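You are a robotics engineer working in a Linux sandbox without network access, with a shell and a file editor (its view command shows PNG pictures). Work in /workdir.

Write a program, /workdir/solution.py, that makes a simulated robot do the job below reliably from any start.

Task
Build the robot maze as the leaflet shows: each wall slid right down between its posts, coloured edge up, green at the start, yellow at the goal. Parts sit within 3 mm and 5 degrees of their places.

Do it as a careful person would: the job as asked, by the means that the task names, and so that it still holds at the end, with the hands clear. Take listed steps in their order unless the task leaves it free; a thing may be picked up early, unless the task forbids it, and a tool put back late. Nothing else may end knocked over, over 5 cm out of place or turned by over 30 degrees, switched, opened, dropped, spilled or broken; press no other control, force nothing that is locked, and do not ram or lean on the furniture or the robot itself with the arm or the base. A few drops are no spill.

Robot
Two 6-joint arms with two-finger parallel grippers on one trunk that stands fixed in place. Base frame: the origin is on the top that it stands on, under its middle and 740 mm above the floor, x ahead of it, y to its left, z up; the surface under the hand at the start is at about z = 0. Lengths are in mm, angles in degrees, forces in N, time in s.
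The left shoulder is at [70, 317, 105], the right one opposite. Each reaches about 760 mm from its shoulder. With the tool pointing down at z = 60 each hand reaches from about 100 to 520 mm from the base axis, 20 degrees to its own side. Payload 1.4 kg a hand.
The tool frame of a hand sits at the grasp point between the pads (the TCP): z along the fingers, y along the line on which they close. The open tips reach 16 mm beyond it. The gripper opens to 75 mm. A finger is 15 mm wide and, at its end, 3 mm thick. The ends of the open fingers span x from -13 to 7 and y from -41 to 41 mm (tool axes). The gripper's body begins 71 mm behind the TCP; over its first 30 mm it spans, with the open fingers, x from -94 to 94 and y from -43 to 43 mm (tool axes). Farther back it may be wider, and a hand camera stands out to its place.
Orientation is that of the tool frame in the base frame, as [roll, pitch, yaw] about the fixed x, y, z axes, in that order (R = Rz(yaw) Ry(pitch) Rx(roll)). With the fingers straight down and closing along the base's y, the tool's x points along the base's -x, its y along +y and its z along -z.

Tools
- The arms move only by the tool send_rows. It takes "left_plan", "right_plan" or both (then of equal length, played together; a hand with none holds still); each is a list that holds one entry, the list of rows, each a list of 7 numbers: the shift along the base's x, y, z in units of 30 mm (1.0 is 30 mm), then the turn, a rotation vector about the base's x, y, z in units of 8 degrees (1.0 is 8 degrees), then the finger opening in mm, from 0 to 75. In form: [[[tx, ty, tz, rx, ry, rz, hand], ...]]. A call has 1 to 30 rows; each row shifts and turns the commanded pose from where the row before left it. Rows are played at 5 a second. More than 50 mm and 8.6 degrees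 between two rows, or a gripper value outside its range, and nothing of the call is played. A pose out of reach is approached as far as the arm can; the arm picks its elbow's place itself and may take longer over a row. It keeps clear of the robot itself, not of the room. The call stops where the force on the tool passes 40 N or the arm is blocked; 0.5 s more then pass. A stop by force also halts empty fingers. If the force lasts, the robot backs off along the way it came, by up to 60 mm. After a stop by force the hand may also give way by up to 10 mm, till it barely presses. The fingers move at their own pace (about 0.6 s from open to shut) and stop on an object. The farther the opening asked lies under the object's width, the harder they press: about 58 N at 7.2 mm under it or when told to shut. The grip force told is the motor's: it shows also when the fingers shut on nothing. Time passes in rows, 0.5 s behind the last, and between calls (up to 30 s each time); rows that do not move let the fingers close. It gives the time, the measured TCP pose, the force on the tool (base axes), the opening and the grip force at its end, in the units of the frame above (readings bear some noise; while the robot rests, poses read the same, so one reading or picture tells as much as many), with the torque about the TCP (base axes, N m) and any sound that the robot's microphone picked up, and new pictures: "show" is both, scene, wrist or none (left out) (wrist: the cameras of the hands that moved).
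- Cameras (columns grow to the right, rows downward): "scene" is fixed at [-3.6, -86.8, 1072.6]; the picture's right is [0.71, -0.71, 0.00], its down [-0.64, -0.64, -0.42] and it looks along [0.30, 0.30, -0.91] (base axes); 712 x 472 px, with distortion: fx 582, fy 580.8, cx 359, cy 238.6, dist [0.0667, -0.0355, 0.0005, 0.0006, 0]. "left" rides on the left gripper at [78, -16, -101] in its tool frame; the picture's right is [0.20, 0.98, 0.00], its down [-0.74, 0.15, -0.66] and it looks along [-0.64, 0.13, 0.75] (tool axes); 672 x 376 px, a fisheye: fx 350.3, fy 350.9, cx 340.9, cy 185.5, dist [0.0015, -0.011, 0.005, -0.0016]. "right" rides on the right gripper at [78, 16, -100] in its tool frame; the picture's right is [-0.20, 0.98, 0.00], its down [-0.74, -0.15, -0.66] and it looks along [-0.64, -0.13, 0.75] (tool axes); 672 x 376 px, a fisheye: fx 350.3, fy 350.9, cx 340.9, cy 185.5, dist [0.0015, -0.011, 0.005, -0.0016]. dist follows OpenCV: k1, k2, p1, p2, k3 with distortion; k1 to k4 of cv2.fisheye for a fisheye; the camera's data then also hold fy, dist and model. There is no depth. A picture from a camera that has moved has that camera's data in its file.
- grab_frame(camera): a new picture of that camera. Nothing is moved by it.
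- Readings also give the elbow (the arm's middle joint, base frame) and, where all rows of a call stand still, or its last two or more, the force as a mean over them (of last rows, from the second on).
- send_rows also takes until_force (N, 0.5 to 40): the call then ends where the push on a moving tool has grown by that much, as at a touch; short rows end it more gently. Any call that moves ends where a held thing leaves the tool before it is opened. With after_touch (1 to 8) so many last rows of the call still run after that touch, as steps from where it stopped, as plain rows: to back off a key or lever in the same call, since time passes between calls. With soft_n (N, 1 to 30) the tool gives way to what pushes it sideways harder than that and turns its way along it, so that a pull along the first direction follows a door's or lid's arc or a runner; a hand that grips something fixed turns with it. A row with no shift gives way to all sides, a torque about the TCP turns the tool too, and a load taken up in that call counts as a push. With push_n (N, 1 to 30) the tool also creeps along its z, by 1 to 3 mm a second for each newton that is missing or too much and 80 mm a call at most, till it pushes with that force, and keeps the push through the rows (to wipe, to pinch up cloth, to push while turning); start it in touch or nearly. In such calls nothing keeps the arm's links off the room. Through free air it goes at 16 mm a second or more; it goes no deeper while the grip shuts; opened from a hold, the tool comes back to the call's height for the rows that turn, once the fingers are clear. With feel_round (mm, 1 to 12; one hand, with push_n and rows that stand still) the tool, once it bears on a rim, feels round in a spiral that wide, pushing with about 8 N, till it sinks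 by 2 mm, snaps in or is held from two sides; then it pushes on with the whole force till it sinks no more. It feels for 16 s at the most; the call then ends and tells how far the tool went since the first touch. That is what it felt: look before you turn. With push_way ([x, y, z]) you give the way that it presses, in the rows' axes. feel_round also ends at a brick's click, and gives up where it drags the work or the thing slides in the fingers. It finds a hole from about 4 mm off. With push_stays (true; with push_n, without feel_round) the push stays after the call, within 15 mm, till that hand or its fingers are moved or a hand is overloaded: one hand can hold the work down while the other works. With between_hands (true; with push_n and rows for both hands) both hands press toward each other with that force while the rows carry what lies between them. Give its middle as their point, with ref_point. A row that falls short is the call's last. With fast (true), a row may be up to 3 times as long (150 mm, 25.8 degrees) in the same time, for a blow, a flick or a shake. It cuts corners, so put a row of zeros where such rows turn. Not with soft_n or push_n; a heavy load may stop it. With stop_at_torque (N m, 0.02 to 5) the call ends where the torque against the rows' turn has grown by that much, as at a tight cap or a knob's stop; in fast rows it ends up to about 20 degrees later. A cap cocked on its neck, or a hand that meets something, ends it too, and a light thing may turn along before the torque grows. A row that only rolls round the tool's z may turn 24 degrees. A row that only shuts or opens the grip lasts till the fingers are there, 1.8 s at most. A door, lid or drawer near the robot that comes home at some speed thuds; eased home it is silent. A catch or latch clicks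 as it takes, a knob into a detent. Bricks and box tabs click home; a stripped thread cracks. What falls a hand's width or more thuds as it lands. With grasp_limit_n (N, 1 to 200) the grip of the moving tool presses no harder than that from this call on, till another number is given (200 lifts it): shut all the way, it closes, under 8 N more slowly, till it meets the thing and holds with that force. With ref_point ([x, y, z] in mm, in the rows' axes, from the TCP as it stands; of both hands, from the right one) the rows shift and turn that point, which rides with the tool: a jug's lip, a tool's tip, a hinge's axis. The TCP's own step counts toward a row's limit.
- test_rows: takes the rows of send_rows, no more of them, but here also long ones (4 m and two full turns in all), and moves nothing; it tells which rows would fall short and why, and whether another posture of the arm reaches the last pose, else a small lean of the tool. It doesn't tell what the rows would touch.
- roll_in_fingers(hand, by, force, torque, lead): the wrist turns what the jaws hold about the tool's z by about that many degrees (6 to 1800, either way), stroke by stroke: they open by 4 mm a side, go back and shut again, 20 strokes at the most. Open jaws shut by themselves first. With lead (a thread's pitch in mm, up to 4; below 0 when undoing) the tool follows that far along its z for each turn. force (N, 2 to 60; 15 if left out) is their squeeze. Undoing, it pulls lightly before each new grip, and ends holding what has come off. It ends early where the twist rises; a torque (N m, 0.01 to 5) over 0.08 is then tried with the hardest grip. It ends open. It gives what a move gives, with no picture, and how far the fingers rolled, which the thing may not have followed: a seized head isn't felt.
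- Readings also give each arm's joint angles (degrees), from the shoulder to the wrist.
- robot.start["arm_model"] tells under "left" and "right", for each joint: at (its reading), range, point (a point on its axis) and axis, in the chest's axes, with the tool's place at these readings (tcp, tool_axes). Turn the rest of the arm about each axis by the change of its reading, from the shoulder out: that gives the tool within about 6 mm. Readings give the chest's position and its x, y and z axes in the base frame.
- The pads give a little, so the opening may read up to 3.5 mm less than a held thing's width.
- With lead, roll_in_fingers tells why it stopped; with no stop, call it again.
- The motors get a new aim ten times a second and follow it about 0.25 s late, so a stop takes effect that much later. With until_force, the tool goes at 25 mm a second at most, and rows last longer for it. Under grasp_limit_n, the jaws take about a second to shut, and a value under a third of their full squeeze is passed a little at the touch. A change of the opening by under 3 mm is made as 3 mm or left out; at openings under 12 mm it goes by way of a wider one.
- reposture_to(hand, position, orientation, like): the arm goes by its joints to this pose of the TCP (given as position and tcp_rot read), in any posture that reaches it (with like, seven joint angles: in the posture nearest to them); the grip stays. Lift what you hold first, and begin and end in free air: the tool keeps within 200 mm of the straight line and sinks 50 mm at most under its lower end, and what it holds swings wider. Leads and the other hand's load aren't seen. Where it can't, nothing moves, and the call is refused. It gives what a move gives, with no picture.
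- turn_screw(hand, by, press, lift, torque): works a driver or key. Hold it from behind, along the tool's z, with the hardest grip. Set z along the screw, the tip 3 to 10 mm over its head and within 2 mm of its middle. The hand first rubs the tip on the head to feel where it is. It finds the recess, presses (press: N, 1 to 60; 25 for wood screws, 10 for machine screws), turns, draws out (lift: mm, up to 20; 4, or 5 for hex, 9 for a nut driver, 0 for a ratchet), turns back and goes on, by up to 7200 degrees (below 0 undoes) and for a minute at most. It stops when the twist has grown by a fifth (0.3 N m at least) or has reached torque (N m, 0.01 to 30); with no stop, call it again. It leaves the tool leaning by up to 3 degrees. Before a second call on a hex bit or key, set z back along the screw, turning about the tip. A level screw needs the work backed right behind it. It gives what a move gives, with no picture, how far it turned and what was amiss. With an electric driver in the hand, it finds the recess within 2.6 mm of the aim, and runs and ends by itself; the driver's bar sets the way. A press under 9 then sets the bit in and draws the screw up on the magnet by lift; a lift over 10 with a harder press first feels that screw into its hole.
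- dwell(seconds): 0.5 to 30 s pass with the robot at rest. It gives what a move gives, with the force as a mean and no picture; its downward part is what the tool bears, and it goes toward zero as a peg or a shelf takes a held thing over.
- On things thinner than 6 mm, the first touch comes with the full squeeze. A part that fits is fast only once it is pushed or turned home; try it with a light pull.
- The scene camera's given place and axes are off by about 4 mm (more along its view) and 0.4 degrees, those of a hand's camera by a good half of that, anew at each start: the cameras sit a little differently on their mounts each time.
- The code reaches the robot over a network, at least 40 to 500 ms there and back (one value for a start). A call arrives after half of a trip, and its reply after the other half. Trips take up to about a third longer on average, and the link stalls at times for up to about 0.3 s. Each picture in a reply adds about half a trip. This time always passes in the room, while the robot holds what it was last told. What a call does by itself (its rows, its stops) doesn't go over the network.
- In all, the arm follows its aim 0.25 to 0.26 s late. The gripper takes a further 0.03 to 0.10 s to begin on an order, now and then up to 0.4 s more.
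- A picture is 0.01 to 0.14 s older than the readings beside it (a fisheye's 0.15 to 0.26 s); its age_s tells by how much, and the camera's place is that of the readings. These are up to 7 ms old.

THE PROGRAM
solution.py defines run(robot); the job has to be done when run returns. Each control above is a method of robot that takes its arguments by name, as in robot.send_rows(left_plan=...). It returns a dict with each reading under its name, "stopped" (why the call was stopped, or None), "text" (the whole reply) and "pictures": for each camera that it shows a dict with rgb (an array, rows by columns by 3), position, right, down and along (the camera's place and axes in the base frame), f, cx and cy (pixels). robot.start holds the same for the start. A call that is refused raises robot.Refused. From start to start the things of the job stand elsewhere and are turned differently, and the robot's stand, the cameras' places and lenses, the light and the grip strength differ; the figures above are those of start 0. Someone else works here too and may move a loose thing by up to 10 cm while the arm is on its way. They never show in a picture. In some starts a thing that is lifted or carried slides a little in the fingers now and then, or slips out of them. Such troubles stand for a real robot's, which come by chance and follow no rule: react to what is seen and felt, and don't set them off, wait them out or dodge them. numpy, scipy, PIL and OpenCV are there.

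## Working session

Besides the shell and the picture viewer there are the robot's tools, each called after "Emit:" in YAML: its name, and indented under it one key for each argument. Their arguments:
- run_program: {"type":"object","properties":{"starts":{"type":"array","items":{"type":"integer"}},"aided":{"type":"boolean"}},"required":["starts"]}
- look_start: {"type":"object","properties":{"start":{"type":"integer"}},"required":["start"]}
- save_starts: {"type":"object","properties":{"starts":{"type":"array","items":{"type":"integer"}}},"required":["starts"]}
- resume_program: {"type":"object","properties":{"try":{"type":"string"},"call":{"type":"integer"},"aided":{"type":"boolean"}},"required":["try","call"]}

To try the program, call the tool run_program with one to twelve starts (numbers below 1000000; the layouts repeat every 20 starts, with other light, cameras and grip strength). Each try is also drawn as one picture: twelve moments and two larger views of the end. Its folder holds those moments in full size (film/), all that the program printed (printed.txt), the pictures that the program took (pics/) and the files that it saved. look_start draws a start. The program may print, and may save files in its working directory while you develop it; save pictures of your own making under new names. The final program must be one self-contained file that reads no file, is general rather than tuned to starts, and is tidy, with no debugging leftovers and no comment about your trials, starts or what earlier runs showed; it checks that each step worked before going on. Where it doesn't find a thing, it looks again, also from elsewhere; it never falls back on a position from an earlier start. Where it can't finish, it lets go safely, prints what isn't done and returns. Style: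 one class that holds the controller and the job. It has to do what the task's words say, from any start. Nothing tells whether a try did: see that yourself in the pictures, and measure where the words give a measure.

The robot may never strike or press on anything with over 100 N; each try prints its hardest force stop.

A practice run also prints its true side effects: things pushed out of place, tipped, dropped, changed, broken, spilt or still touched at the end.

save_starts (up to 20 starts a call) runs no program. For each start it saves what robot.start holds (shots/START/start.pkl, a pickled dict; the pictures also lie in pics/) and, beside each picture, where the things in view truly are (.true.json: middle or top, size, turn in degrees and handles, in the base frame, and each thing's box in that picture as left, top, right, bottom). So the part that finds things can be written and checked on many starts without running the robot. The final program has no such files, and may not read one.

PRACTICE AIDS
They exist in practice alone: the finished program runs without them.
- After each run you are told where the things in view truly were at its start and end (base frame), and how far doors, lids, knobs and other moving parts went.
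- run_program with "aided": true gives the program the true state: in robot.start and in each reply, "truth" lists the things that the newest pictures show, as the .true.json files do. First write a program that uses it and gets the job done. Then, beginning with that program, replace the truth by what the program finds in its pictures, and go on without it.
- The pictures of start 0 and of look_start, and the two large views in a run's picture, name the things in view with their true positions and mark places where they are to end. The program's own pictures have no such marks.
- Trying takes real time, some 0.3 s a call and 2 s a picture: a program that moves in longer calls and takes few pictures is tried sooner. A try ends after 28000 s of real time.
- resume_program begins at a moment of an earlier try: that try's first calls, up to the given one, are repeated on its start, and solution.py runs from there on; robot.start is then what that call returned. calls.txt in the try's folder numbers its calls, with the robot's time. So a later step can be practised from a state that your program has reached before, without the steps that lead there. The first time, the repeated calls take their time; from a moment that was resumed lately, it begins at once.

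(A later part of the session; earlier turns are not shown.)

```bash
cd /workdir && ls && wc -l main.py && sed -n 1,330p main.py
```

```text
calib.py
cases.py
devtail.py
devtail_v1.py
dl.py
dumphunts.py
env.sh
exp1.py
exp2.py
exp3.py
faults1.py
faults2.py
fr.pkl
geo.py
hh.sh
hunt.py
hunts
kin.py
main.py
main_v1.py
main_v2.py
main_v3.py
main_v4.py
main_v5.py
main_v5b.py
main_v6.py
main_v6a.py
main_v6b.py
mk.sh
mont.py
par.pkl
pics
rec.py
replay.py
rl.py
runs
shots
solution.py
st.py
start0
summ.py
t_fin.py
t_h2.py
t_held.py
t_hunt.py
t_hunt2.py
t_j4.py
t_j4b.py
t_lag.py
t_mat.py
t_pol.py
t_reach.py
t_rep.py
t_res.py
t_room.py
t_scene.py
t_shift.py
tmp
trk.py
v.py
1251 main.py
"""Builds the robot maze: takes each wall by its faces and slides it down between its posts.
A wall that has fallen over is searched for and stood up again first.

Poses are 4 x 4 matrices, lengths in mm, angles in degrees. The world frame is the base frame
as the scene camera gives it; the hand camera measures the hand against the board in that frame.
"""
import re
from collections import namedtuple
from contextlib import suppress
from itertools import product
from types import SimpleNamespace

import cv2
import numpy as np
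from numpy.linalg import inv, norm
from scipy.spatial.transform import Rotation

DARK, LIGHT, TEAL, WOOD, RED, GREEN, YELLOW, OTHER, HAND = range(9)
TINT = np.array([(.27, .27, .28), (.72, .71, .69), (.30, .58, .57), (.66, .50, .31), (.72, .16, .15),
                 (.24, .66, .34), (.95, .78, .12), (.5, .5, .5), (.2, .2, .2)])
NAME = {RED: "red", GREEN: "green", YELLOW: "yellow"}

# The kit. The board's frame lies on the middle of its top, with x up the leaflet's plan and y to its left.
PITCH, BOARD_TOP, RACK_TOP, POST_HEIGHT = 90.0, 12.0, 7.0, 32.0
WALL_HEIGHT, MAT_X = 32.0, (-135.0, 148.0)
START_TILE, GOAL_TILE = np.array([-45.0, 90.0, 0.0]), np.array([45.0, -90.0, 0.0])
# The leaflet's walls in the order of its steps: step, colour, middle and heading on the board.
LEAFLET = [(2, YELLOW, 90, -90, 90), (2, RED, 90, 0, 90), (2, RED, 90, 90, 90),
           (3, RED, 45, 135, 0), (3, GREEN, -45, 135, 0),
           (4, RED, -45, 45, 0), (4, RED, 45, -45, 0),
           (5, RED, -45, -135, 0),
           (6, RED, -90, 0, 90), (6, RED, -90, -90, 90)]
# Places on the board that the leaflet leaves free, with room for a wall along y and the fingers beside it.
FREE_SPOTS = [(-45, -45), (45, 45)]

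EDGES = np.array([(0, 1), (1, 2), (2, 3), (3, 0), (4, 5), (5, 6), (6, 7), (7, 4), (0, 4), (1, 5), (2, 6), (3, 7)])
FACES = np.array([(0, 2, 1), (4, 5, 6), (0, 1, 5), (1, 2, 6), (2, 3, 7), (3, 0, 4)])
JOINTS = [0, 1, 3, 4, 5, 6]
DOWN = np.diag([-1.0, 1.0, -1.0, 1.0])

Body = namedtuple("Body", "corners colours")


def frame(x=0.0, y=0.0, z=0.0, rx=0.0, ry=0.0, rz=0.0):
    """The pose with this shift and this rotation vector."""
    pose = np.eye(4)
    pose[:3, :3] = cv2.Rodrigues(np.radians([float(rx), float(ry), float(rz)]))[0]
    pose[:3, 3] = x, y, z
    return pose


def offset(a, b):
    """Shift and rotation vector that take pose b to pose a, in the axes that both are given in."""
    turn = Rotation.from_matrix(a[:3, :3] @ b[:3, :3].T).as_rotvec(degrees=True)
    return np.r_[a[:3, 3] - b[:3, 3], turn]


def nudged(pose, step):
    """The pose after such a shift and turn."""
    out = frame(*(pose[:3, 3] + step[:3]), *step[3:])
    out[:3, :3] = out[:3, :3] @ pose[:3, :3]
    return out


def lifted(pose, by):
    return frame(z=by) @ pose


def carry(pose, points):
    return points @ pose[:3, :3].T + pose[:3, 3]


def heading(axis):
    return np.degrees(np.arctan2(axis[1], axis[0]))


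def block(x, y, z, top_x=None, top_y=None):
    """The corners of a box, or of a frustum where its top is given."""
    def ring(xs, ys, height):
        (x0, x1), (y0, y1) = sorted(xs), sorted(ys)
        return [(x0, y0, height), (x1, y0, height), (x1, y1, height), (x0, y1, height)]
    return np.array(ring(x, y, z[0]) + ring(top_x or x, top_y or y, z[1]), float)


def body(parts):
    return Body(np.array([p[0] for p in parts]).reshape(-1, 8, 3), np.array([p[1] for p in parts], int))


def placed(pose, thing):
    return Body(carry(pose, thing.corners), thing.colours)


def joined(things):
    things = [body([])] + list(things)
    return Body(np.concatenate([t.corners for t in things]), np.concatenate([t.colours for t in things]))


def wall_body(colour):
    """A wall about its middle: x along it, z toward the coloured edge."""
    parts = [(block((-38.3, 38.3), (-4, 4), (9.6, 16)), colour),
             (block((-38.3, 38.3), (-4, 4), (-16, 9.6)), LIGHT)]
    parts += [(block((38.3 * s, 42 * s), (-1.55, 1.55), (-16, 16)), LIGHT) for s in (-1, 1)]
    return body(parts)


def wall_at(colour, pose):
    return SimpleNamespace(colour=colour, pose=pose)


def lying(wall):
    return wall.pose[2, 2] < .7


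def levelled(wall):
    """A wall's pose, turned about its coloured edge till it stands upright or lies flat."""
    edge = frame(*carry(wall.pose, np.array([0, 0, 13])), rz=heading(wall.pose[:3, 0]))
    return edge @ frame(rx=90 * lying(wall) * np.sign(wall.pose[2, 1])) @ frame(z=-13)


def apart(a, b):
    """The level distance between two walls' middles."""
    return norm(a.pose[:2, 3] - b.pose[:2, 3])


def sits_at(place, wall):
    """Whether a wall that was seen (None: none was) is right down in a place."""
    if wall is None:
        return False
    miss = offset(wall.pose, place.pose)
    return norm(miss[:3]) < 2.6 and norm(miss[3:]) < 4


def blocks(place, wall):
    """Whether a loose wall is in the way of a wall that is to go into a place, or of the fingers on it."""
    points = [(x, 0, z) for x in range(-36, 37, 4) for z in (-12, -4, 4)]
    points += [(x, y, 6) for x in (-10, 0, 10) for y in (-12, 12)]
    return clearance(placed(wall.pose, wall_body(wall.colour)), carry(place.pose, np.array(points))) < 4


def post_places():
    return np.array([(i * PITCH, j * PITCH, 0) for i in (-1, 0, 1) for j in (-1.5, -.5, .5, 1.5)])


def board_body():
    parts = [(block(MAT_X, (-172, 172), (-12, -9)), TEAL),
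             (block((-104.8, 104.8), (-149.8, 149.8), (-9, 0)), DARK),
             (block((-30.1, 30.1), (-30.1, 30.1), (0, .1)) + START_TILE, GREEN),
             (block((-30.1, 30.1), (-30.1, 30.1), (0, .1)) + GOAL_TILE, YELLOW)]
    for post in post_places():
        parts.append((block((-2.5, 2.5), (-2.5, 2.5), (0, 31)) + post, LIGHT))
        for a in (-1, 1):
            for b in (-1, 1):
                x, y = (2 * a, 6.1 * a), (2 * b, 6.1 * b)
                parts.append((block(x, y, (0, 30)) + post, LIGHT))
                parts.append((block(x, y, (30, 32.2), (3.5 * a, 5.3 * a), (3.5 * b, 5.3 * b)) + post, LIGHT))
    return body(parts)


def racks_body():
    """The two racks beside the board and the mat under them, in the board's frame."""
    parts = []
    for y in (-226, 226):
        parts.append((block(MAT_X, (-56, 56), (-12, -9)) + (0, y, 0), TEAL))
        parts.append((block((-109, 109), (-46, 46), (-9, -5)) + (0, y, 0), WOOD))
        parts += [(block((4.7 * s, 8.7 * s), (-33, 33), (-5, 3)) + (x, y, 0), WOOD)
                  for x in range(-92, 93, 46) for s in (-1, 1)]
    return body(parts)


def hand_body(opening):
    """What of the gripper may hide things from its camera, in the tool frame, with a margin."""
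    inner = max(opening / 2 - 2.5, 0)
    parts = [(block((-62, 20), (s * inner, s * (opening / 2 + 27)), (-62, 18.5),
                    (-11, 10), (s * inner, s * (opening / 2 + 5.5))), HAND) for s in (-1, 1)]
    return body(parts + [(block((-94, 30), (-75, 75), (-95, -55)), HAND)])


def finger_points(opening):
    """Points all over the fingers but for their very tips, in the tool frame."""
    return np.array([(x, side * (opening / 2 + depth * (3 + .27 * up)), 16 - up)
                     for up in (4, 7, 11, 16, 24, 32, 44) for side in (-1, 1) for depth in (0, .5, 1)
                     for x in np.linspace(-11 - .6 * up, 8 + .13 * up, 9)])


def hue_and_light(colours):
    """Colours as their shares of red, green and blue, which shade leaves alone, and their brightness."""
    total = colours.sum(-1, keepdims=True)
    return np.concatenate([(colours + .03) / (total + .09), total / 3], -1)


def project(picture, points):
    """Pixels of points in the camera's frame."""
    x, y, z = points[..., 0], points[..., 1], points[..., 2]
    k = picture["dist"]
    if picture["model"] == "fisheye":
        r = np.hypot(x, y) + 1e-12
        t = np.arctan2(r, z)
        s = t * (1 + t**2 * (k[0] + t**2 * (k[1] + t**2 * (k[2] + t**2 * k[3])))) / r
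        u, v = x * s, y * s
    else:
        x, y = x / z, y / z
        r2 = x * x + y * y
        s = 1 + r2 * (k[0] + r2 * (k[1] + r2 * k[4]))
        u = x * s + 2 * k[2] * x * y + k[3] * (r2 + 2 * x * x)
        v = y * s + k[2] * (r2 + 2 * y * y) + 2 * k[3] * x * y
    return np.stack([picture["f"] * u + picture["cx"], picture["fy"] * v + picture["cy"]], -1)


def rays(picture, pixels):
    """Unit rays of pixels in the camera's frame."""
    x, y = (pixels[..., 0] - picture["cx"]) / picture["f"], (pixels[..., 1] - picture["cy"]) / picture["fy"]
    k = picture["dist"]
    if picture["model"] == "fisheye":
        t = d = np.hypot(x, y) + 1e-12
        for _ in range(3):
            t = d / (1 + t**2 * (k[0] + t**2 * (k[1] + t**2 * (k[2] + t**2 * k[3]))))
        return np.stack([x * np.sin(t) / d, y * np.sin(t) / d, np.cos(t)], -1)
    a, b = x, y
    for _ in range(5):
        r2 = a * a + b * b
        s = 1 + r2 * (k[0] + r2 * (k[1] + r2 * k[4]))
        a, b = ((x - 2 * k[2] * a * b - k[3] * (r2 + 2 * a * a)) / s,
                (y - k[2] * (r2 + 2 * b * b) - 2 * k[3] * a * b) / s)
    out = np.stack([a, b, np.ones_like(a)], -1)
    return out / norm(out, axis=-1, keepdims=True)


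def planes(corners):
    """The outward normals of the solids' faces, and how far along them the faces lie from the origin."""
    a, b, c = (corners[:, FACES[:, i]] for i in range(3))
    normal = np.cross(b - a, c - a)
    normal /= norm(normal, axis=-1, keepdims=True)
    return normal, (normal * a).sum(-1)


def clearance(thing, points):
    """About how near to a body these points come (below 0: into it)."""
    normal, level = planes(thing.corners)
    return (normal @ points.T - level[..., None]).max(1).min()


def cast(corners, directions):
    """For each ray from the origin the first solid that it meets (-1: none) and how far off."""
    normal, level = planes(corners)
    middle = corners.mean(1)
    reach = (middle**2).sum(1) - ((corners - middle[:, None])**2).sum(-1).max(1)
    least = np.where(reach > 0, np.sqrt(np.abs(reach)), -np.inf).astype(np.float32)
    i, j = np.nonzero(directions.astype(np.float32) @ middle.T.astype(np.float32) > least)
    slope = np.einsum("kfc,kc->kf", normal[j], directions[i]) + 1e-15
    t = level[j] / slope
    enter, leave = np.where(slope < 0, t, -np.inf).max(1), np.where(slope > 0, t, np.inf).min(1)
    keep = np.nonzero((enter < leave) & (enter > 0))[0]
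    keep = keep[np.argsort(-enter[keep])]
    solid, depth = np.full(len(directions), -1), np.full(len(directions), np.inf)
    solid[i[keep]], depth[i[keep]] = j[keep], enter[keep]
    return solid, depth


class MazeBuilder:
    TRAVEL = 105.0
    GRIP_RISE = 14.0
    EDGE_OPENING = 40.0
    LEAD_IN = np.array([1.5, 2.0, 3.0, -3.0, 1.5, 1.8])

    def __init__(self, robot):
        self.robot = robot
        self.mishaps = (RuntimeError, robot.Refused)
        self.reply = robot.start
        model = robot.start["arm_model"]["left"]
        chest = np.eye(4)
        chest[:3, :3], chest[:3, 3] = np.array(robot.start["chest axes"]).T, robot.start["chest position"]
        self.home_joints = np.array(model["at"])[JOINTS]
        self.ends = np.array(model["range"])[JOINTS]
        self.limits = self.ends + [2.5, -2.5]
        self.pivots = carry(chest, np.array(model["point"])[JOINTS])
        axes = np.array(model["axis"])[JOINTS] @ chest[:3, :3].T
        self.axes = axes / norm(axes, axis=1, keepdims=True)
        tool = frame(*model["tcp"])
        tool[:3, :3] = Rotation.from_matrix(np.array(model["tool_axes"]).T).as_matrix()
        self.home_tool = chest @ tool
        self.aim = self.read_tool()
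        self.mount = inv(self.aim) @ self.camera_pose(robot.start["pictures"]["left"])
        self.grip = 75.0
        self.sightings = []
        self.weights = None
        self.board = None
        self.board_shape = board_body()
        self.racks_shape = racks_body()
        self.loose = []
        self.tried = []
        self.built = {}
        self.held = None
        self.both_ends_seen = False
        self.taken_from = None
        self.pad_side = 0.0
        self.random = np.random.default_rng(0)

    # ------------------------------------------------------------------ the arm

    def read_tool(self):
        pose = frame(*self.reply["left_position"])
        pose[:3, :3] = Rotation.from_euler("xyz", self.reply["left_tcp_rot"], degrees=True).as_matrix()
        return pose

    def forward(self, joints):
        """The tool's pose at these joint angles, and how it moves with each of them."""
        pose, pivots, axes = np.eye(4), [], []
        for pivot, axis, angle in zip(self.pivots, self.axes, joints - self.home_joints):
            pivots.append(carry(pose, pivot))
            axes.append(pose[:3, :3] @ axis)
            turn = frame(0, 0, 0, *(axis * angle))
            turn[:3, 3] = pivot - turn[:3, :3] @ pivot
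            pose = pose @ turn
        pose, axes = pose @ self.home_tool, np.array(axes)
        return pose, np.r_[np.radians(np.cross(axes, pose[:3, 3] - np.array(pivots))).T, axes.T]

    def inverse(self, pose):
        """Joint angles within their limits that come nearest to the pose."""
        wrist = carry(pose, np.array([-45.0, 0, -130])) - self.pivots[0]
        swing = heading(wrist) * self.axes[0][2]
        roll = heading(-pose[:3, 0]) - heading(wrist)
        joints = np.clip([swing, 15, 100, 65, 90, (roll + 180) % 360 - 180], *self.limits.T)
        for _ in range(30):
            now, jacobian = self.forward(joints)
            error, free = offset(pose, now), np.ones(6, bool)
            for _ in range(2):
                part = jacobian * free
                step = np.linalg.solve(part.T @ part + .01 * np.eye(6), part.T @ error)
                free &= ~((joints <= self.limits[:, 0]) & (step < 0) | (joints >= self.limits[:, 1]) & (step > 0))
            joints = np.clip(joints + step / max(1, np.abs(step).max() / 20), *self.limits.T)
```

```bash
cd /workdir && sed -n 330,800p main.py
```

```text
            joints = np.clip(joints + step / max(1, np.abs(step).max() / 20), *self.limits.T)
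            if np.abs(step).max() < 2e-3:
                break
        return joints

    def reachable(self, poses):
        """These poses, with the tool leaning where the arm cannot hold it as asked."""
        return [self.forward(self.inverse(pose))[0] for pose in poses]

    def shortfall(self, pose):
        return norm(offset(self.reachable([pose])[0], pose))

    def strain(self, pose):
        """How far a pose takes the wrist from the middle of its range, or the arm beyond its reach."""
        return abs(self.inverse(pose)[5]) + 10 * self.shortfall(pose)

    def error_terms(self, joints):
        """How joint offsets, the camera's mount, the world's place and sag each put the hand off its reading."""
        pose, jacobian = self.forward(joints)
        mount = np.kron(np.eye(2), pose[:3, :3]) * [2, 2, 3, .4, .4, .4]
        world = np.eye(6) * [10, 10, 3, .3, .3, .6]
        world[:3, 3:] = np.radians(np.cross(world[3:, 3:], pose[:3, 3] - self.board[:3, 3])).T
        sag = (jacobian * jacobian[2] / 5)[:, 1:4]
        return np.c_[2 * jacobian, mount, world, sag], pose[:3, 3]

    @staticmethod
    def kernel(a, b):
        near = np.exp(-.5 * (norm(a[1] - b[1]) / 150)**2)
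        return a[0] @ b[0].T + near * np.diag([1, 1, 1, .6, .6, .3])**2

    def learn(self, read, true):
        """Adds a sighting to the Gaussian process that tells the hand's true pose from its reading."""
        terms = self.error_terms(self.inverse(read))
        self.sightings = self.sightings[-39:] + [(terms, offset(true, read))]
        gram = np.block([[self.kernel(a, b) for b, _ in self.sightings] for a, _ in self.sightings])
        noise = np.tile([.5, .5, .4, .15, .15, .15], len(self.sightings))**2
        seen = np.concatenate([s for _, s in self.sightings])
        self.weights = np.linalg.solve(gram + np.diag(noise), seen).reshape(-1, 6)

    def misreading(self, read):
        if not self.sightings:
            return np.zeros(6)
        terms = self.error_terms(self.inverse(read))
        return sum(self.kernel(terms, s) @ w for (s, _), w in zip(self.sightings, self.weights))

    def as_read(self, true):
        """What the arm reads when the hand truly is at this pose."""
        read = true
        for _ in range(2):
            read = nudged(true, -self.misreading(read))
        return read

    def hand(self):
        read = self.read_tool()
        return nudged(read, self.misreading(read))

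    def line(self, start, end, pace=35.0, turn=8.0):
        """Poses from start to end, a row apart; the wrist turns by way of the middle of its range."""
        yaws = [heading(-p[:3, 0]) for p in (start, end)]
        first, last = (frame(rz=-yaw)[:3, :3] @ p[:3, :3] for yaw, p in zip(yaws, (start, end)))
        lean = Rotation.from_matrix(last @ first.T).as_rotvec(degrees=True)
        shift = end[:3, 3] - start[:3, 3]
        count = int(max(1, np.ceil(norm(shift) / pace), np.ceil((abs(yaws[1] - yaws[0]) + norm(lean)) / turn)))
        poses = []
        for s in np.arange(1, count + 1) / count:
            pose = frame(*(start[:3, 3] + s * shift), rz=yaws[0] + s * (yaws[1] - yaws[0]))
            pose[:3, :3] = pose[:3, :3] @ frame(0, 0, 0, *(s * lean))[:3, :3] @ first
            poses.append(pose)
        return poses

    def play(self, poses, grip=None, show="none"):
        """Sends the hand through these poses; a stop or a pose out of reach raises an error."""
        self.grip = self.grip if grip is None else float(grip)
        poses = [pose for step in zip([self.aim] + poses, poses) for pose in self.line(*step, 45, 8.4)]
        for first in range(0, len(poses), 30):
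            rows, aim = [], self.aim
            for pose in poses[first:first + 30]:
                rows.append([*map(float, offset(pose, aim) / [30, 30, 30, 8, 8, 8]), self.grip])
                aim = pose
            last = first + 30 >= len(poses)
            self.reply = self.robot.send_rows(left_plan=[rows], show=show if last else "none")
            self.aim = aim
            if self.reply["stopped"] or "out of reach" in self.reply["text"]:
                self.aim = self.halted_aim()
                raise RuntimeError(self.reply["stopped"] or "a pose was out of reach")

    def halted_aim(self):
        """Where the command stands after a stop: at the reading, but for joints that are told to be at their ends."""
        joints = self.inverse(self.read_tool())
        before = self.forward(joints)[0]
        for i in (int(number) - 1 for number in re.findall(r"joint ([1-6]) at its end", self.reply["text"])):
            joints[i] = self.ends[i, np.abs(self.ends[i] - joints[i]).argmin()]
        return nudged(self.read_tool(), offset(self.forward(joints)[0], before))

    def slide(self, end, pace, show="none"):
        self.play(self.reachable(self.line(self.aim, end, pace)), show=show)

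    def rise(self, by, show="none"):
        self.slide(lifted(self.aim, by), 9, show)

    def within(self, pose, near, far=np.inf):
        """The pose, shifted to lie between these distances from the arm's foot."""
        out = pose[:2, 3] - self.pivots[0, :2]
        return frame(*out * (np.clip(norm(out), near, far) / norm(out) - 1)) @ pose

    def route(self, end):
        """Poses to `end` that pass over everything on the mat and round the arm's foot."""
        if norm(end[:2, 3] - self.aim[:2, 3]) < 25 and norm(offset(end, self.aim)[3:]) < 12:
            return self.line(self.aim, end, 15)
        ups = [lifted(p, max(0, self.TRAVEL - p[2, 3])) for p in (self.aim, end)]
        across = [self.within(pose, 135) for pose in [ups[0], *self.line(*ups)]]
        poses = self.line(self.aim, ups[0], 20) + across + self.line(ups[1], end, 20)
        return self.reachable(poses[:-1]) + [end]

    def settle(self, target, grip=None):
        """Comes down to a reading with every joint turning its usual way, so that friction leaves the same lag
        each time; from then on, moves count from where the hand came to rest."""
        joints = self.inverse(target)
        lead = [self.forward(np.clip(joints - s * self.LEAD_IN, *(self.limits + [-2, 2]).T))[0]
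                for s in (1, 1, .7, .45, .25, .1, 0, 0, 0)]
        self.play(self.route(lead[0]) + lead[1:], grip, "wrist")
        self.aim = self.read_tool()

    # ------------------------------------------------------------------ seeing

    @staticmethod
    def camera_pose(picture):
        pose = frame(*picture["position"])
        axes = np.stack([picture["right"], picture["down"], picture["along"]], 1)
        pose[:3, :3] = Rotation.from_matrix(axes).as_matrix()
        return pose

    def view(self, camera):
        """The newest picture of a camera with its colour cast taken out, and where the camera is thought to be."""
        if camera not in (self.reply.get("pictures") or {}):
            self.reply = {**self.reply, **self.robot.grab_frame(camera=camera)}
        picture = self.reply["pictures"][camera]
        image = picture["rgb"].astype(np.float32) / 255
        some = image[::5, ::5].reshape(-1, 3) + .01
        tint = np.ones(3, np.float32)
        for limit in (1.6, 1.3, 1.15):
            even = some / tint
            grey = some[(even.max(1) < limit * even.min(1)) & (some.max(1) < .97) & (some.min(1) > .08)]
            if len(grey) > 100:
                tint = np.median(grey / grey.mean(1, keepdims=True), axis=0)
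        image /= tint
        view = SimpleNamespace(camera=camera, picture=picture, image=image, layers=hue_and_light(image),
                               pose=self.camera_pose(picture), gripper=body([]))
        if camera == "left":
            view.read = view.pose @ inv(self.mount)
            view.pose = nudged(view.read, self.misreading(view.read)) @ self.mount
            view.gripper = placed(inv(self.mount) @ frame(y=self.pad_side), hand_body(self.reply["left_opening"]))
        return view

    @staticmethod
    def outline(view, thing, others, spacing):
        """Points on the visible edges of a body in the camera's frame, with the colours on their two sides."""
        picture, corners = view.picture, thing.corners
        scene = joined([thing, others, view.gripper])
        colours = np.r_[scene.colours, OTHER]
        solid = np.repeat(np.arange(len(corners)), 12)
        a, b = corners[:, EDGES[:, 0]].reshape(-1, 3), corners[:, EDGES[:, 1]].reshape(-1, 3)
        length = picture["f"] * norm(a / norm(a, axis=1)[:, None] - b / norm(b, axis=1)[:, None], axis=1)
        count = np.where((length > 3) & (thing.colours[solid] != TEAL), np.maximum(1, length // spacing), 0).astype(int)
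        edge = np.repeat(np.arange(len(a)), count)
        share = (np.arange(len(edge)) - np.repeat(np.cumsum(count) - count, count) + .5) / count[edge]
        points = a[edge] + share[:, None] * (b - a)[edge]
        pixels = project(picture, points)
        inside = (points[:, 2] > 10) & (pixels > 3).all(1) & (pixels < np.array(view.image.shape[1::-1]) - 4).all(1)
        edge, points, pixels = edge[inside], points[inside], pixels[inside]
        normals = (project(picture, points + 1e-3 * (b - a)[edge]) - pixels)[:, ::-1] * [-1, 1]
        normals /= norm(normals, axis=1, keepdims=True) + 1e-12
        (left, near), (right, far) = (cast(scene.corners, rays(picture, pixels + s * normals)) for s in (-.15, .15))
        sides = colours[np.stack([left, right], 1)]
        low, high = sides.min(1), sides.max(1)
        keep = (((left == solid[edge]) ^ (right == solid[edge])) & (np.minimum(near, far) > norm(points, axis=1) - 4)
                & (low != high) & ((high < OTHER) | (high == OTHER) & (low >= RED)))
        points, pixels, normals, sides = points[keep], pixels[keep], normals[keep], sides[keep]
        keep = np.ones(len(points), bool)
        for side, s in enumerate((-2.2, 2.2)):
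            keep &= colours[cast(scene.corners, rays(picture, pixels + s * normals))[0]] == sides[:, side]
        step = np.diff(hue_and_light(TINT)[sides[keep]], axis=1)[:, 0]
        mix = step * np.where(sides[keep].max(1, keepdims=True) >= TEAL, [1, 1, 1, 0], [0, 0, 0, 1])
        return SimpleNamespace(points=points[keep], pixels=pixels[keep], normals=normals[keep], sides=sides[keep],
                               mix=(mix / (mix * step).sum(1, keepdims=True)).astype(np.float32))

    @staticmethod
    def sample(view, line, pixels):
        """How far the picture has gone over from an edge's first colour to its second, at pixels (edge, n, 2)."""
        pixels = pixels.astype(np.float32)
        colour = cv2.remap(view.layers, pixels[..., 0], pixels[..., 1], cv2.INTER_LINEAR, borderMode=cv2.BORDER_REPLICATE)
        return np.einsum("enc,ec->en", colour, line.mix)

    def best_shift(self, view, line, reach):
        """The shift in the picture at which most of an outline's edges show."""
        steps = np.arange(-reach, reach + .1, 2.0)
        shifts = np.stack(np.meshgrid(steps, steps), -1).reshape(-1, 2)
        rise = sum(s * self.sample(view, line, (line.pixels + 2 * s * line.normals)[:, None] + shifts) for s in (-1, 1))
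        score = np.clip(rise, -.2, .5).mean(0) - .03 * (norm(shifts, axis=1) / reach)**2
        return shifts[score.argmax()]

    def find_edges(self, view, line, pixels, reach):
        """Where each edge shows along its normal within reach of these pixels, and how clearly (0 to 1)."""
        steps = np.arange(-reach - 2, reach + 2.1, .5)
        across = pixels[:, None] + steps[:, None] * line.normals[:, None]
        along = (line.normals[:, ::-1] * [1, -1])[:, None]
        profile = sum(self.sample(view, line, across + s * along) for s in (-1.2, 0, 1.2)) / 3
        rise = (profile[:, 4:] + profile[:, 3:-1] - profile[:, 1:-3] - profile[:, :-4]) / 2
        before, here, after, steps = rise[:, :-2], rise[:, 1:-1], rise[:, 2:], steps[3:-3]
        score = np.where((here >= before) & (here > after) & (here > .09),
                         np.minimum(here, .35) * np.exp(-.5 * (steps / (reach + 1))**2), 0)
        best = np.arange(len(score)), score.argmax(1)
        bend = np.minimum(before[best] - 2 * here[best] + after[best], -1e-6)
        found = score[best] > 0
        at = np.where(found, steps[best[1]] + .25 * (before[best] - after[best]) / bend, 0)
        ends = (pixels[:, None] + (at[:, None] + [-1.5, 1.5])[..., None] * line.normals[:, None]).astype(np.float32)
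        first, second = cv2.remap(view.layers, ends[..., 0], ends[..., 1], cv2.INTER_LINEAR)[..., 3].T + .03
        at = at + 1.2 * (line.mix[:, 3] == 0) * (second - first) / (second + first)
        return pixels + at[:, None] * line.normals, found * np.minimum(here[best] / .3, 1)

    def align(self, view, thing, prior, spread, others, reaches=(6, 3, 2), search=0, start=None, spacing=4.0):
        """Fits a body's outline to the picture. Poses are in the camera's frame; `spread` tells how far the body
        may be off `prior` along and about its own axes."""
        pose = prior if start is None else start
        stiffness, bleed = np.diag(1 / np.r_[spread, .6]**2), 0.0
        fit = SimpleNamespace(pose=pose, share=0.0, count=0, seen=np.zeros((0, 3)), doubt=np.array(spread, float))
        for stage, reach in enumerate(reaches):
            line = self.outline(view, placed(pose, thing), others, spacing)
            if len(line.points) < 8:
                return fit
            shift = self.best_shift(view, line, search) if search and not stage else 0
            target, clear = self.find_edges(view, line, line.pixels + shift, reach)
            own = carry(inv(pose), line.points)
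            outward = (line.sides >= RED) * (line.sides <= YELLOW) @ [1.0, -1.0]
            for turn in range(5):
                points = carry(pose, own)
                pixels = project(view.picture, points)
                miss = ((target - pixels) * line.normals).sum(1) - bleed * outward
                slope = np.stack([((project(view.picture, points + .01 * axis) - pixels) * line.normals).sum(1) * 100
                                  for axis in pose[:3, :3].T], 1)
                jacobian = np.c_[slope, np.radians(np.cross(own, slope)), outward]
                rest = miss if turn else miss - line.normals @ (shift * np.ones(2))
                weight = clear / (1 + (rest / (reach / 3 if turn else reach))**2)
                normal = jacobian.T @ (jacobian * weight[:, None]) + stiffness
                drift = np.r_[offset(inv(prior) @ pose, np.eye(4)), bleed]
                step = np.linalg.solve(normal, jacobian.T @ (weight * miss) - stiffness @ drift)
                pose, bleed = pose @ frame(*step[:6]), bleed + step[6]
        good = (clear > 0) & (np.abs(miss) < 1.2)
        return SimpleNamespace(pose=pose, share=good.mean(), count=int(good.sum()), seen=own[good],
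                               doubt=np.sqrt(np.diag(inv(normal)))[:6])

    @staticmethod
    def mask(view, colour):
        """Where a view shows one of the kit's colours."""
        r, g, b = np.moveaxis(cv2.GaussianBlur(view.image, (0, 0), .6), -1, 0)
        if colour == RED:
            mask = (r > 1.7 * g) & (r > 1.6 * b) & (r - g > .12)
        elif colour == GREEN:
            mask = (g > 1.35 * r) & (g > 1.3 * b) & (g - b > .08)
        else:
            mask = (g > 2 * b) & (r > .95 * g) & (r < 1.5 * g) & (g - b > .2)
        return mask.astype(np.uint8)

    def patches(self, view, colour):
        """The pixels of each patch of one of the kit's colours."""
        count, labels, stats, _ = cv2.connectedComponentsWithStats(self.mask(view, colour), connectivity=4)
        found = []
        for i in range(1, count):
            x, y, w, h, area = stats[i]
            if area >= 25:
                found.append(np.argwhere(labels[y:y + h, x:x + w] == i)[:, ::-1] + [float(x), float(y)])
        return found

    @staticmethod
    def at_height(view, pixels, height):
        """Where the rays of these pixels come down to a height."""
        way = rays(view.picture, pixels) @ view.pose[:3, :3].T
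        return view.pose[:3, 3] + way * ((height - view.pose[2, 3]) / np.minimum(way[:, 2], -.05))[:, None]

    def footprint(self, view, pixels, height):
        """Middle, heading, length and width of a patch, taken to lie level at this height."""
        points = self.at_height(view, pixels, height)[:, :2]
        (x, y), (length, width), angle = cv2.minAreaRect(points.astype(np.float32))
        if width > length:
            length, width, angle = width, length, angle + 90
        return SimpleNamespace(middle=np.array([x, y, height]), heading=angle, length=length, width=width, pixels=pixels)

    def tile_pairs(self, view):
        """Green and yellow squares that lie as far apart as the board's start and goal."""
        squares = [[f for f in (self.footprint(view, p, BOARD_TOP) for p in self.patches(view, colour))
                    if 35 < f.width and f.length < 90] for colour in (GREEN, YELLOW)]
        return [(s, g) for s in squares[0] for g in squares[1]
                if abs(norm(s.middle - g.middle) - norm(START_TILE - GOAL_TILE)) < 35]

    def board_between(self, start, goal):
        turn = heading(goal.middle - start.middle) - heading(GOAL_TILE - START_TILE)
        return frame(*((start.middle + goal.middle) / 2), rz=turn)

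    def find_board(self, view):
        """The board's pose from a view whose camera pose is taken as true, or None."""
        guesses = [self.board_between(*pair) for pair in self.tile_pairs(view)]
        if self.board is not None:
            guesses.append(self.board)
        best = None
        for guess in guesses:
            walls = joined(placed(inv(view.pose) @ guess @ inv(self.board) @ w.pose, wall_body(w.colour))
                           for w in self.built.values())
            fit = self.align(view, self.board_shape, inv(view.pose) @ guess, (20, 20, .01, .01, .01, 10), walls, (6, 4, 2))
            if fit.share > .5 and (best is None or fit.count > best.count):
                best = fit
        return best and view.pose @ best.pose

    def walls_in(self, view, but=None):
        """All walls that are known of, in the camera's frame."""
        walls = [*self.loose, *self.built.values()]
        things = [placed(inv(view.pose) @ w.pose, wall_body(w.colour)) for w in walls if w is not but]
        if self.held and self.held is not but and view.camera == "left":
            things.append(placed(inv(self.mount) @ self.held.pose, wall_body(self.held.colour)))
        return joined(things)

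    def backdrop(self, view, but=None, racks=False):
        kit = joined([self.board_shape, self.racks_shape]) if racks else self.board_shape
        return joined([placed(inv(view.pose) @ self.board, kit), self.walls_in(view, but)])

    def locate(self, view):
        """Corrects a hand view's pose by the board and learns from it; tells whether that worked."""
        prior = inv(view.pose) @ self.board
        spread = (4, 4, 4, 2, 2, 2) if self.sightings else (30, 30, 15, 6, 6, 6)
        starts = [prior]
        if not self.sightings:
            starts += [inv(view.pose) @ self.board_between(*pair) for pair in self.tile_pairs(view)]
        best = None
        for start in starts[::-1]:
            for search, reaches in ((10, (6, 3, 2)), (24, (14, 10, 6, 3, 2))):
                fit = self.align(view, self.board_shape, prior, spread, self.walls_in(view), reaches, search, start)
                best = fit if best is None or fit.share > best.share else best
                if best.share > .8:
                    break
        if best.share < .7 or best.count < 60:
            return False
        view.pose = self.board @ inv(best.pose)
        self.learn(view.read, view.pose @ inv(self.mount))
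        return True

    def spot_walls(self, view):
        """The walls that stand in full sight off their places. Red, green or yellow bars behind the board are left
        out, as the leaflet there has such drawings."""
        found = []
        board = placed(inv(view.pose) @ self.board, self.board_shape)
        eye = view.pose[:3, 3]
        others = [carry(w.pose, np.array([0, 0, 14])) - eye for w in [*self.built.values(), *filter(lying, self.loose)]]
        for colour in NAME:
            for pixels in self.patches(view, colour):
                cap = self.footprint(view, pixels, RACK_TOP + WALL_HEIGHT - 2)
                x, y, _ = carry(inv(self.board), cap.middle)
                if not (55 < cap.length < 100 and cap.width < 24 and np.hypot(x, y) < 450):
                    continue
                sight = cap.middle - eye
                if x > (200 if abs(y) > 200 else 120) or any(norm(np.cross(top, sight)) < 13 * norm(sight) for top in others):
                    continue
                pose = frame(*cap.middle[:2], RACK_TOP + WALL_HEIGHT / 2, rz=cap.heading)
                depth, reaches = (3, (6, 3, 2)) if norm(sight) < 400 else (.1, (3, 2, 2))
                fit = self.align(view, wall_body(colour), inv(view.pose) @ pose, (10, 10, depth, .3, .3, 10), board,
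                                 reaches, spacing=3.0)
                if fit.share > .6:
                    found.append(wall_at(colour, view.pose @ fit.pose))
        return found

    def update_loose(self, view):
        """Notes the standing walls that a view shows and returns them."""
        seen = self.spot_walls(view)
        self.loose = seen + [w for w in self.loose if all(apart(w, s) > 14 for s in seen)]
        return seen

    def refit(self, view, wall):
        """Measures a loose wall anew in a hand view, keeping it level if it is; gives the share of its outline that
        shows, or 0 if it is not there."""
        upward = np.abs(wall.pose[2, :3])
        turns = np.where(upward > .7, 3, .4 if upward.max() > .999 else 3)
        fit = self.align(view, wall_body(wall.colour), inv(view.pose) @ wall.pose, (4, 4, 3, *turns),
                         self.backdrop(view, wall, racks=lying(wall)), (6, 3, 2), 10, spacing=3.0)
        if fit.share <= .6:
            return 0
        wall.pose = view.pose @ fit.pose
        return fit.share

    def between_posts(self, view, place):
        """The wall that a hand view shows between the posts of a place, however high it sits there, or None."""
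        backdrop, wall, share = self.backdrop(view, place), None, .65
        for height in range(0, 36, 5):
            fit = self.align(view, wall_body(place.colour), inv(view.pose) @ lifted(place.pose, height),
                             (1, 2, 5, 1, 3, 2), backdrop, (5, 3, 2), spacing=3.0)
            if fit.count >= 30 and fit.share > share:
                wall, share = wall_at(place.colour, view.pose @ fit.pose), fit.share
            if share > .92:
                break
        return wall

    def top_shows(self, view, wall):
        """Whether a view has a wall's colour all along its top."""
        top = np.array([(x, 0, WALL_HEIGHT / 2 - 1) for x in range(-30, 31, 6)])
        pixels = project(view.picture, carry(inv(view.pose) @ wall.pose, top)).astype(np.float32)
        return cv2.remap(self.mask(view, wall.colour), pixels[None], None, cv2.INTER_NEAREST).mean() > .7

    def check_held(self, view):
        """Measures by its two ends how the wall sits in the fingers; gives that pose, or None."""
        wall, backdrop = self.held, self.backdrop(view, self.held)
        prior = inv(self.mount) @ wall.pose
        sleeve = body([(block((inv(wall.pose)[0, 3] - 13, 33), (-9, 9), (-17, 17)), HAND)])

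        def fitted(start, spread, reaches, search=0):
            bare = SimpleNamespace(**{**vars(view), "gripper": placed(start, sleeve)})
            fit = self.align(bare, wall_body(wall.colour), prior, spread, backdrop, reaches, search, start, 2.0)
            fit.whole = np.sum(fit.seen[:, 0] > 38) >= 2
            return fit

        best = fitted(prior, (2, 1, 3, .4, 1.5, .5), (5, 3, 2))
        shift = project(view.picture, carry(best.pose, best.seen)) - project(view.picture, carry(prior, best.seen))
        self.both_ends_seen = self.both_ends_seen and norm(shift, axis=1).max(initial=0) < 1.5
        if best.share < .8 or not (best.whole or self.both_ends_seen):
            slid = (10, 1, 10, .4, 10, .5)
            fits = [fitted(prior @ frame(ry=tilt), slid, (8, 5, 3), 30) for tilt in (0, -10, 10)]
            rough = max(fits, key=lambda f: f.share).pose
            sight = inv(prior)[:3, :3] @ carry(rough, np.array([-38.3, 0, 16])) * [1, 0, 1]
            fits = [fitted(rough @ frame(*(depth * sight / norm(sight))), slid, (5, 3, 2)) for depth in range(-6, 13, 3)]
            best = max([best, *fits], key=lambda f: f.share + .25 * f.whole - .003 * norm(offset(f.pose, prior)))
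        if best.share < .6:
            return None
        if best.doubt[2] < 1 or norm(best.pose[:3, 3] - prior[:3, 3]) > 2.5:
            wall.pose = self.mount @ best.pose
            self.pad_side = wall.pose[1, 3]
        self.both_ends_seen = self.both_ends_seen or best.whole
        return self.mount @ best.pose

    def evidence(self, view, colour):
        """For every other pixel: how much it speaks for the light part and for the coloured edge of a wall that is
        not known of, and how far off the known things are."""
        known = joined([self.backdrop(view, racks=True), view.gripper])
        image = view.image[::2, ::2]
        pixels = 2.0 * np.indices(image.shape[:2])[::-1].reshape(2, -1).T
        solid, depth = (a.reshape(image.shape[:2]) for a in cast(known.corners, rays(view.picture, pixels)))
        expected = np.r_[known.colours, LIGHT][solid]
        dark = np.median(image[expected == DARK]) if (expected == DARK).sum() > 200 else .2
        light = (image.max(-1) < 1.3 * image.min(-1)) & (image.min(-1) > 1.4 * dark)
        layers = []
        for kind, shows, worth in ((LIGHT, light, 1), (colour, self.mask(view, colour)[::2, ::2], 3)):
            explained = cv2.dilate((expected == kind).astype(np.uint8), np.ones((3, 3)))
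            layers.append(worth * np.where(shows, 1.0 - explained, -1))
        return np.dstack(layers + [np.minimum(depth, 1e4)]).astype(np.float32)

    @staticmethod
    def agreement(view, evidence, poses, points, normals):
        """How much of a view's evidence walls at these poses account for, judged at these points of their surface."""
        poses = (inv(view.pose) @ poses).astype(np.float32)
        turns = poses[:, :3, :3].transpose(0, 2, 1)
        at = points.astype(np.float32) @ turns + poses[:, None, :3, 3]
        far = norm(at, axis=-1)
        pixels = project(view.picture, at).astype(np.float32) / 2
        light, colour, depth = np.moveaxis(cv2.remap(evidence, pixels, None, cv2.INTER_LINEAR), -1, 0)
        facing = np.maximum(0, -((normals.astype(np.float32) @ turns) * at).sum(-1) / far) * (far < depth + 3)
        return (np.where(points[:, 2] > 9.6, colour, light) * facing * (np.median(far) / far)**2).mean(1)

    def guesses(self, view, evidence, count=4000):
        """Poses of standing and lying walls, strewn over what is unexplained in a view."""
        odds = np.maximum(evidence[..., :2] - .3, 0).sum(-1).ravel().astype(float) + 1e-9
        rows, columns = np.unravel_index(self.random.choice(len(odds), count, p=odds / odds.sum()), evidence.shape[:2])
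        poses = np.tile(np.eye(4), (count, 1, 1))
        poses[:, :3, 3] = self.at_height(view, 2.0 * np.c_[columns, rows], self.random.uniform(4, 35, count))
        turns = np.c_[self.random.choice([0, 70, 90, 110], count), self.random.uniform(0, 360, count)]
        poses[:, :3, :3] = Rotation.from_euler("xz", turns, degrees=True).as_matrix()
        return poses
```

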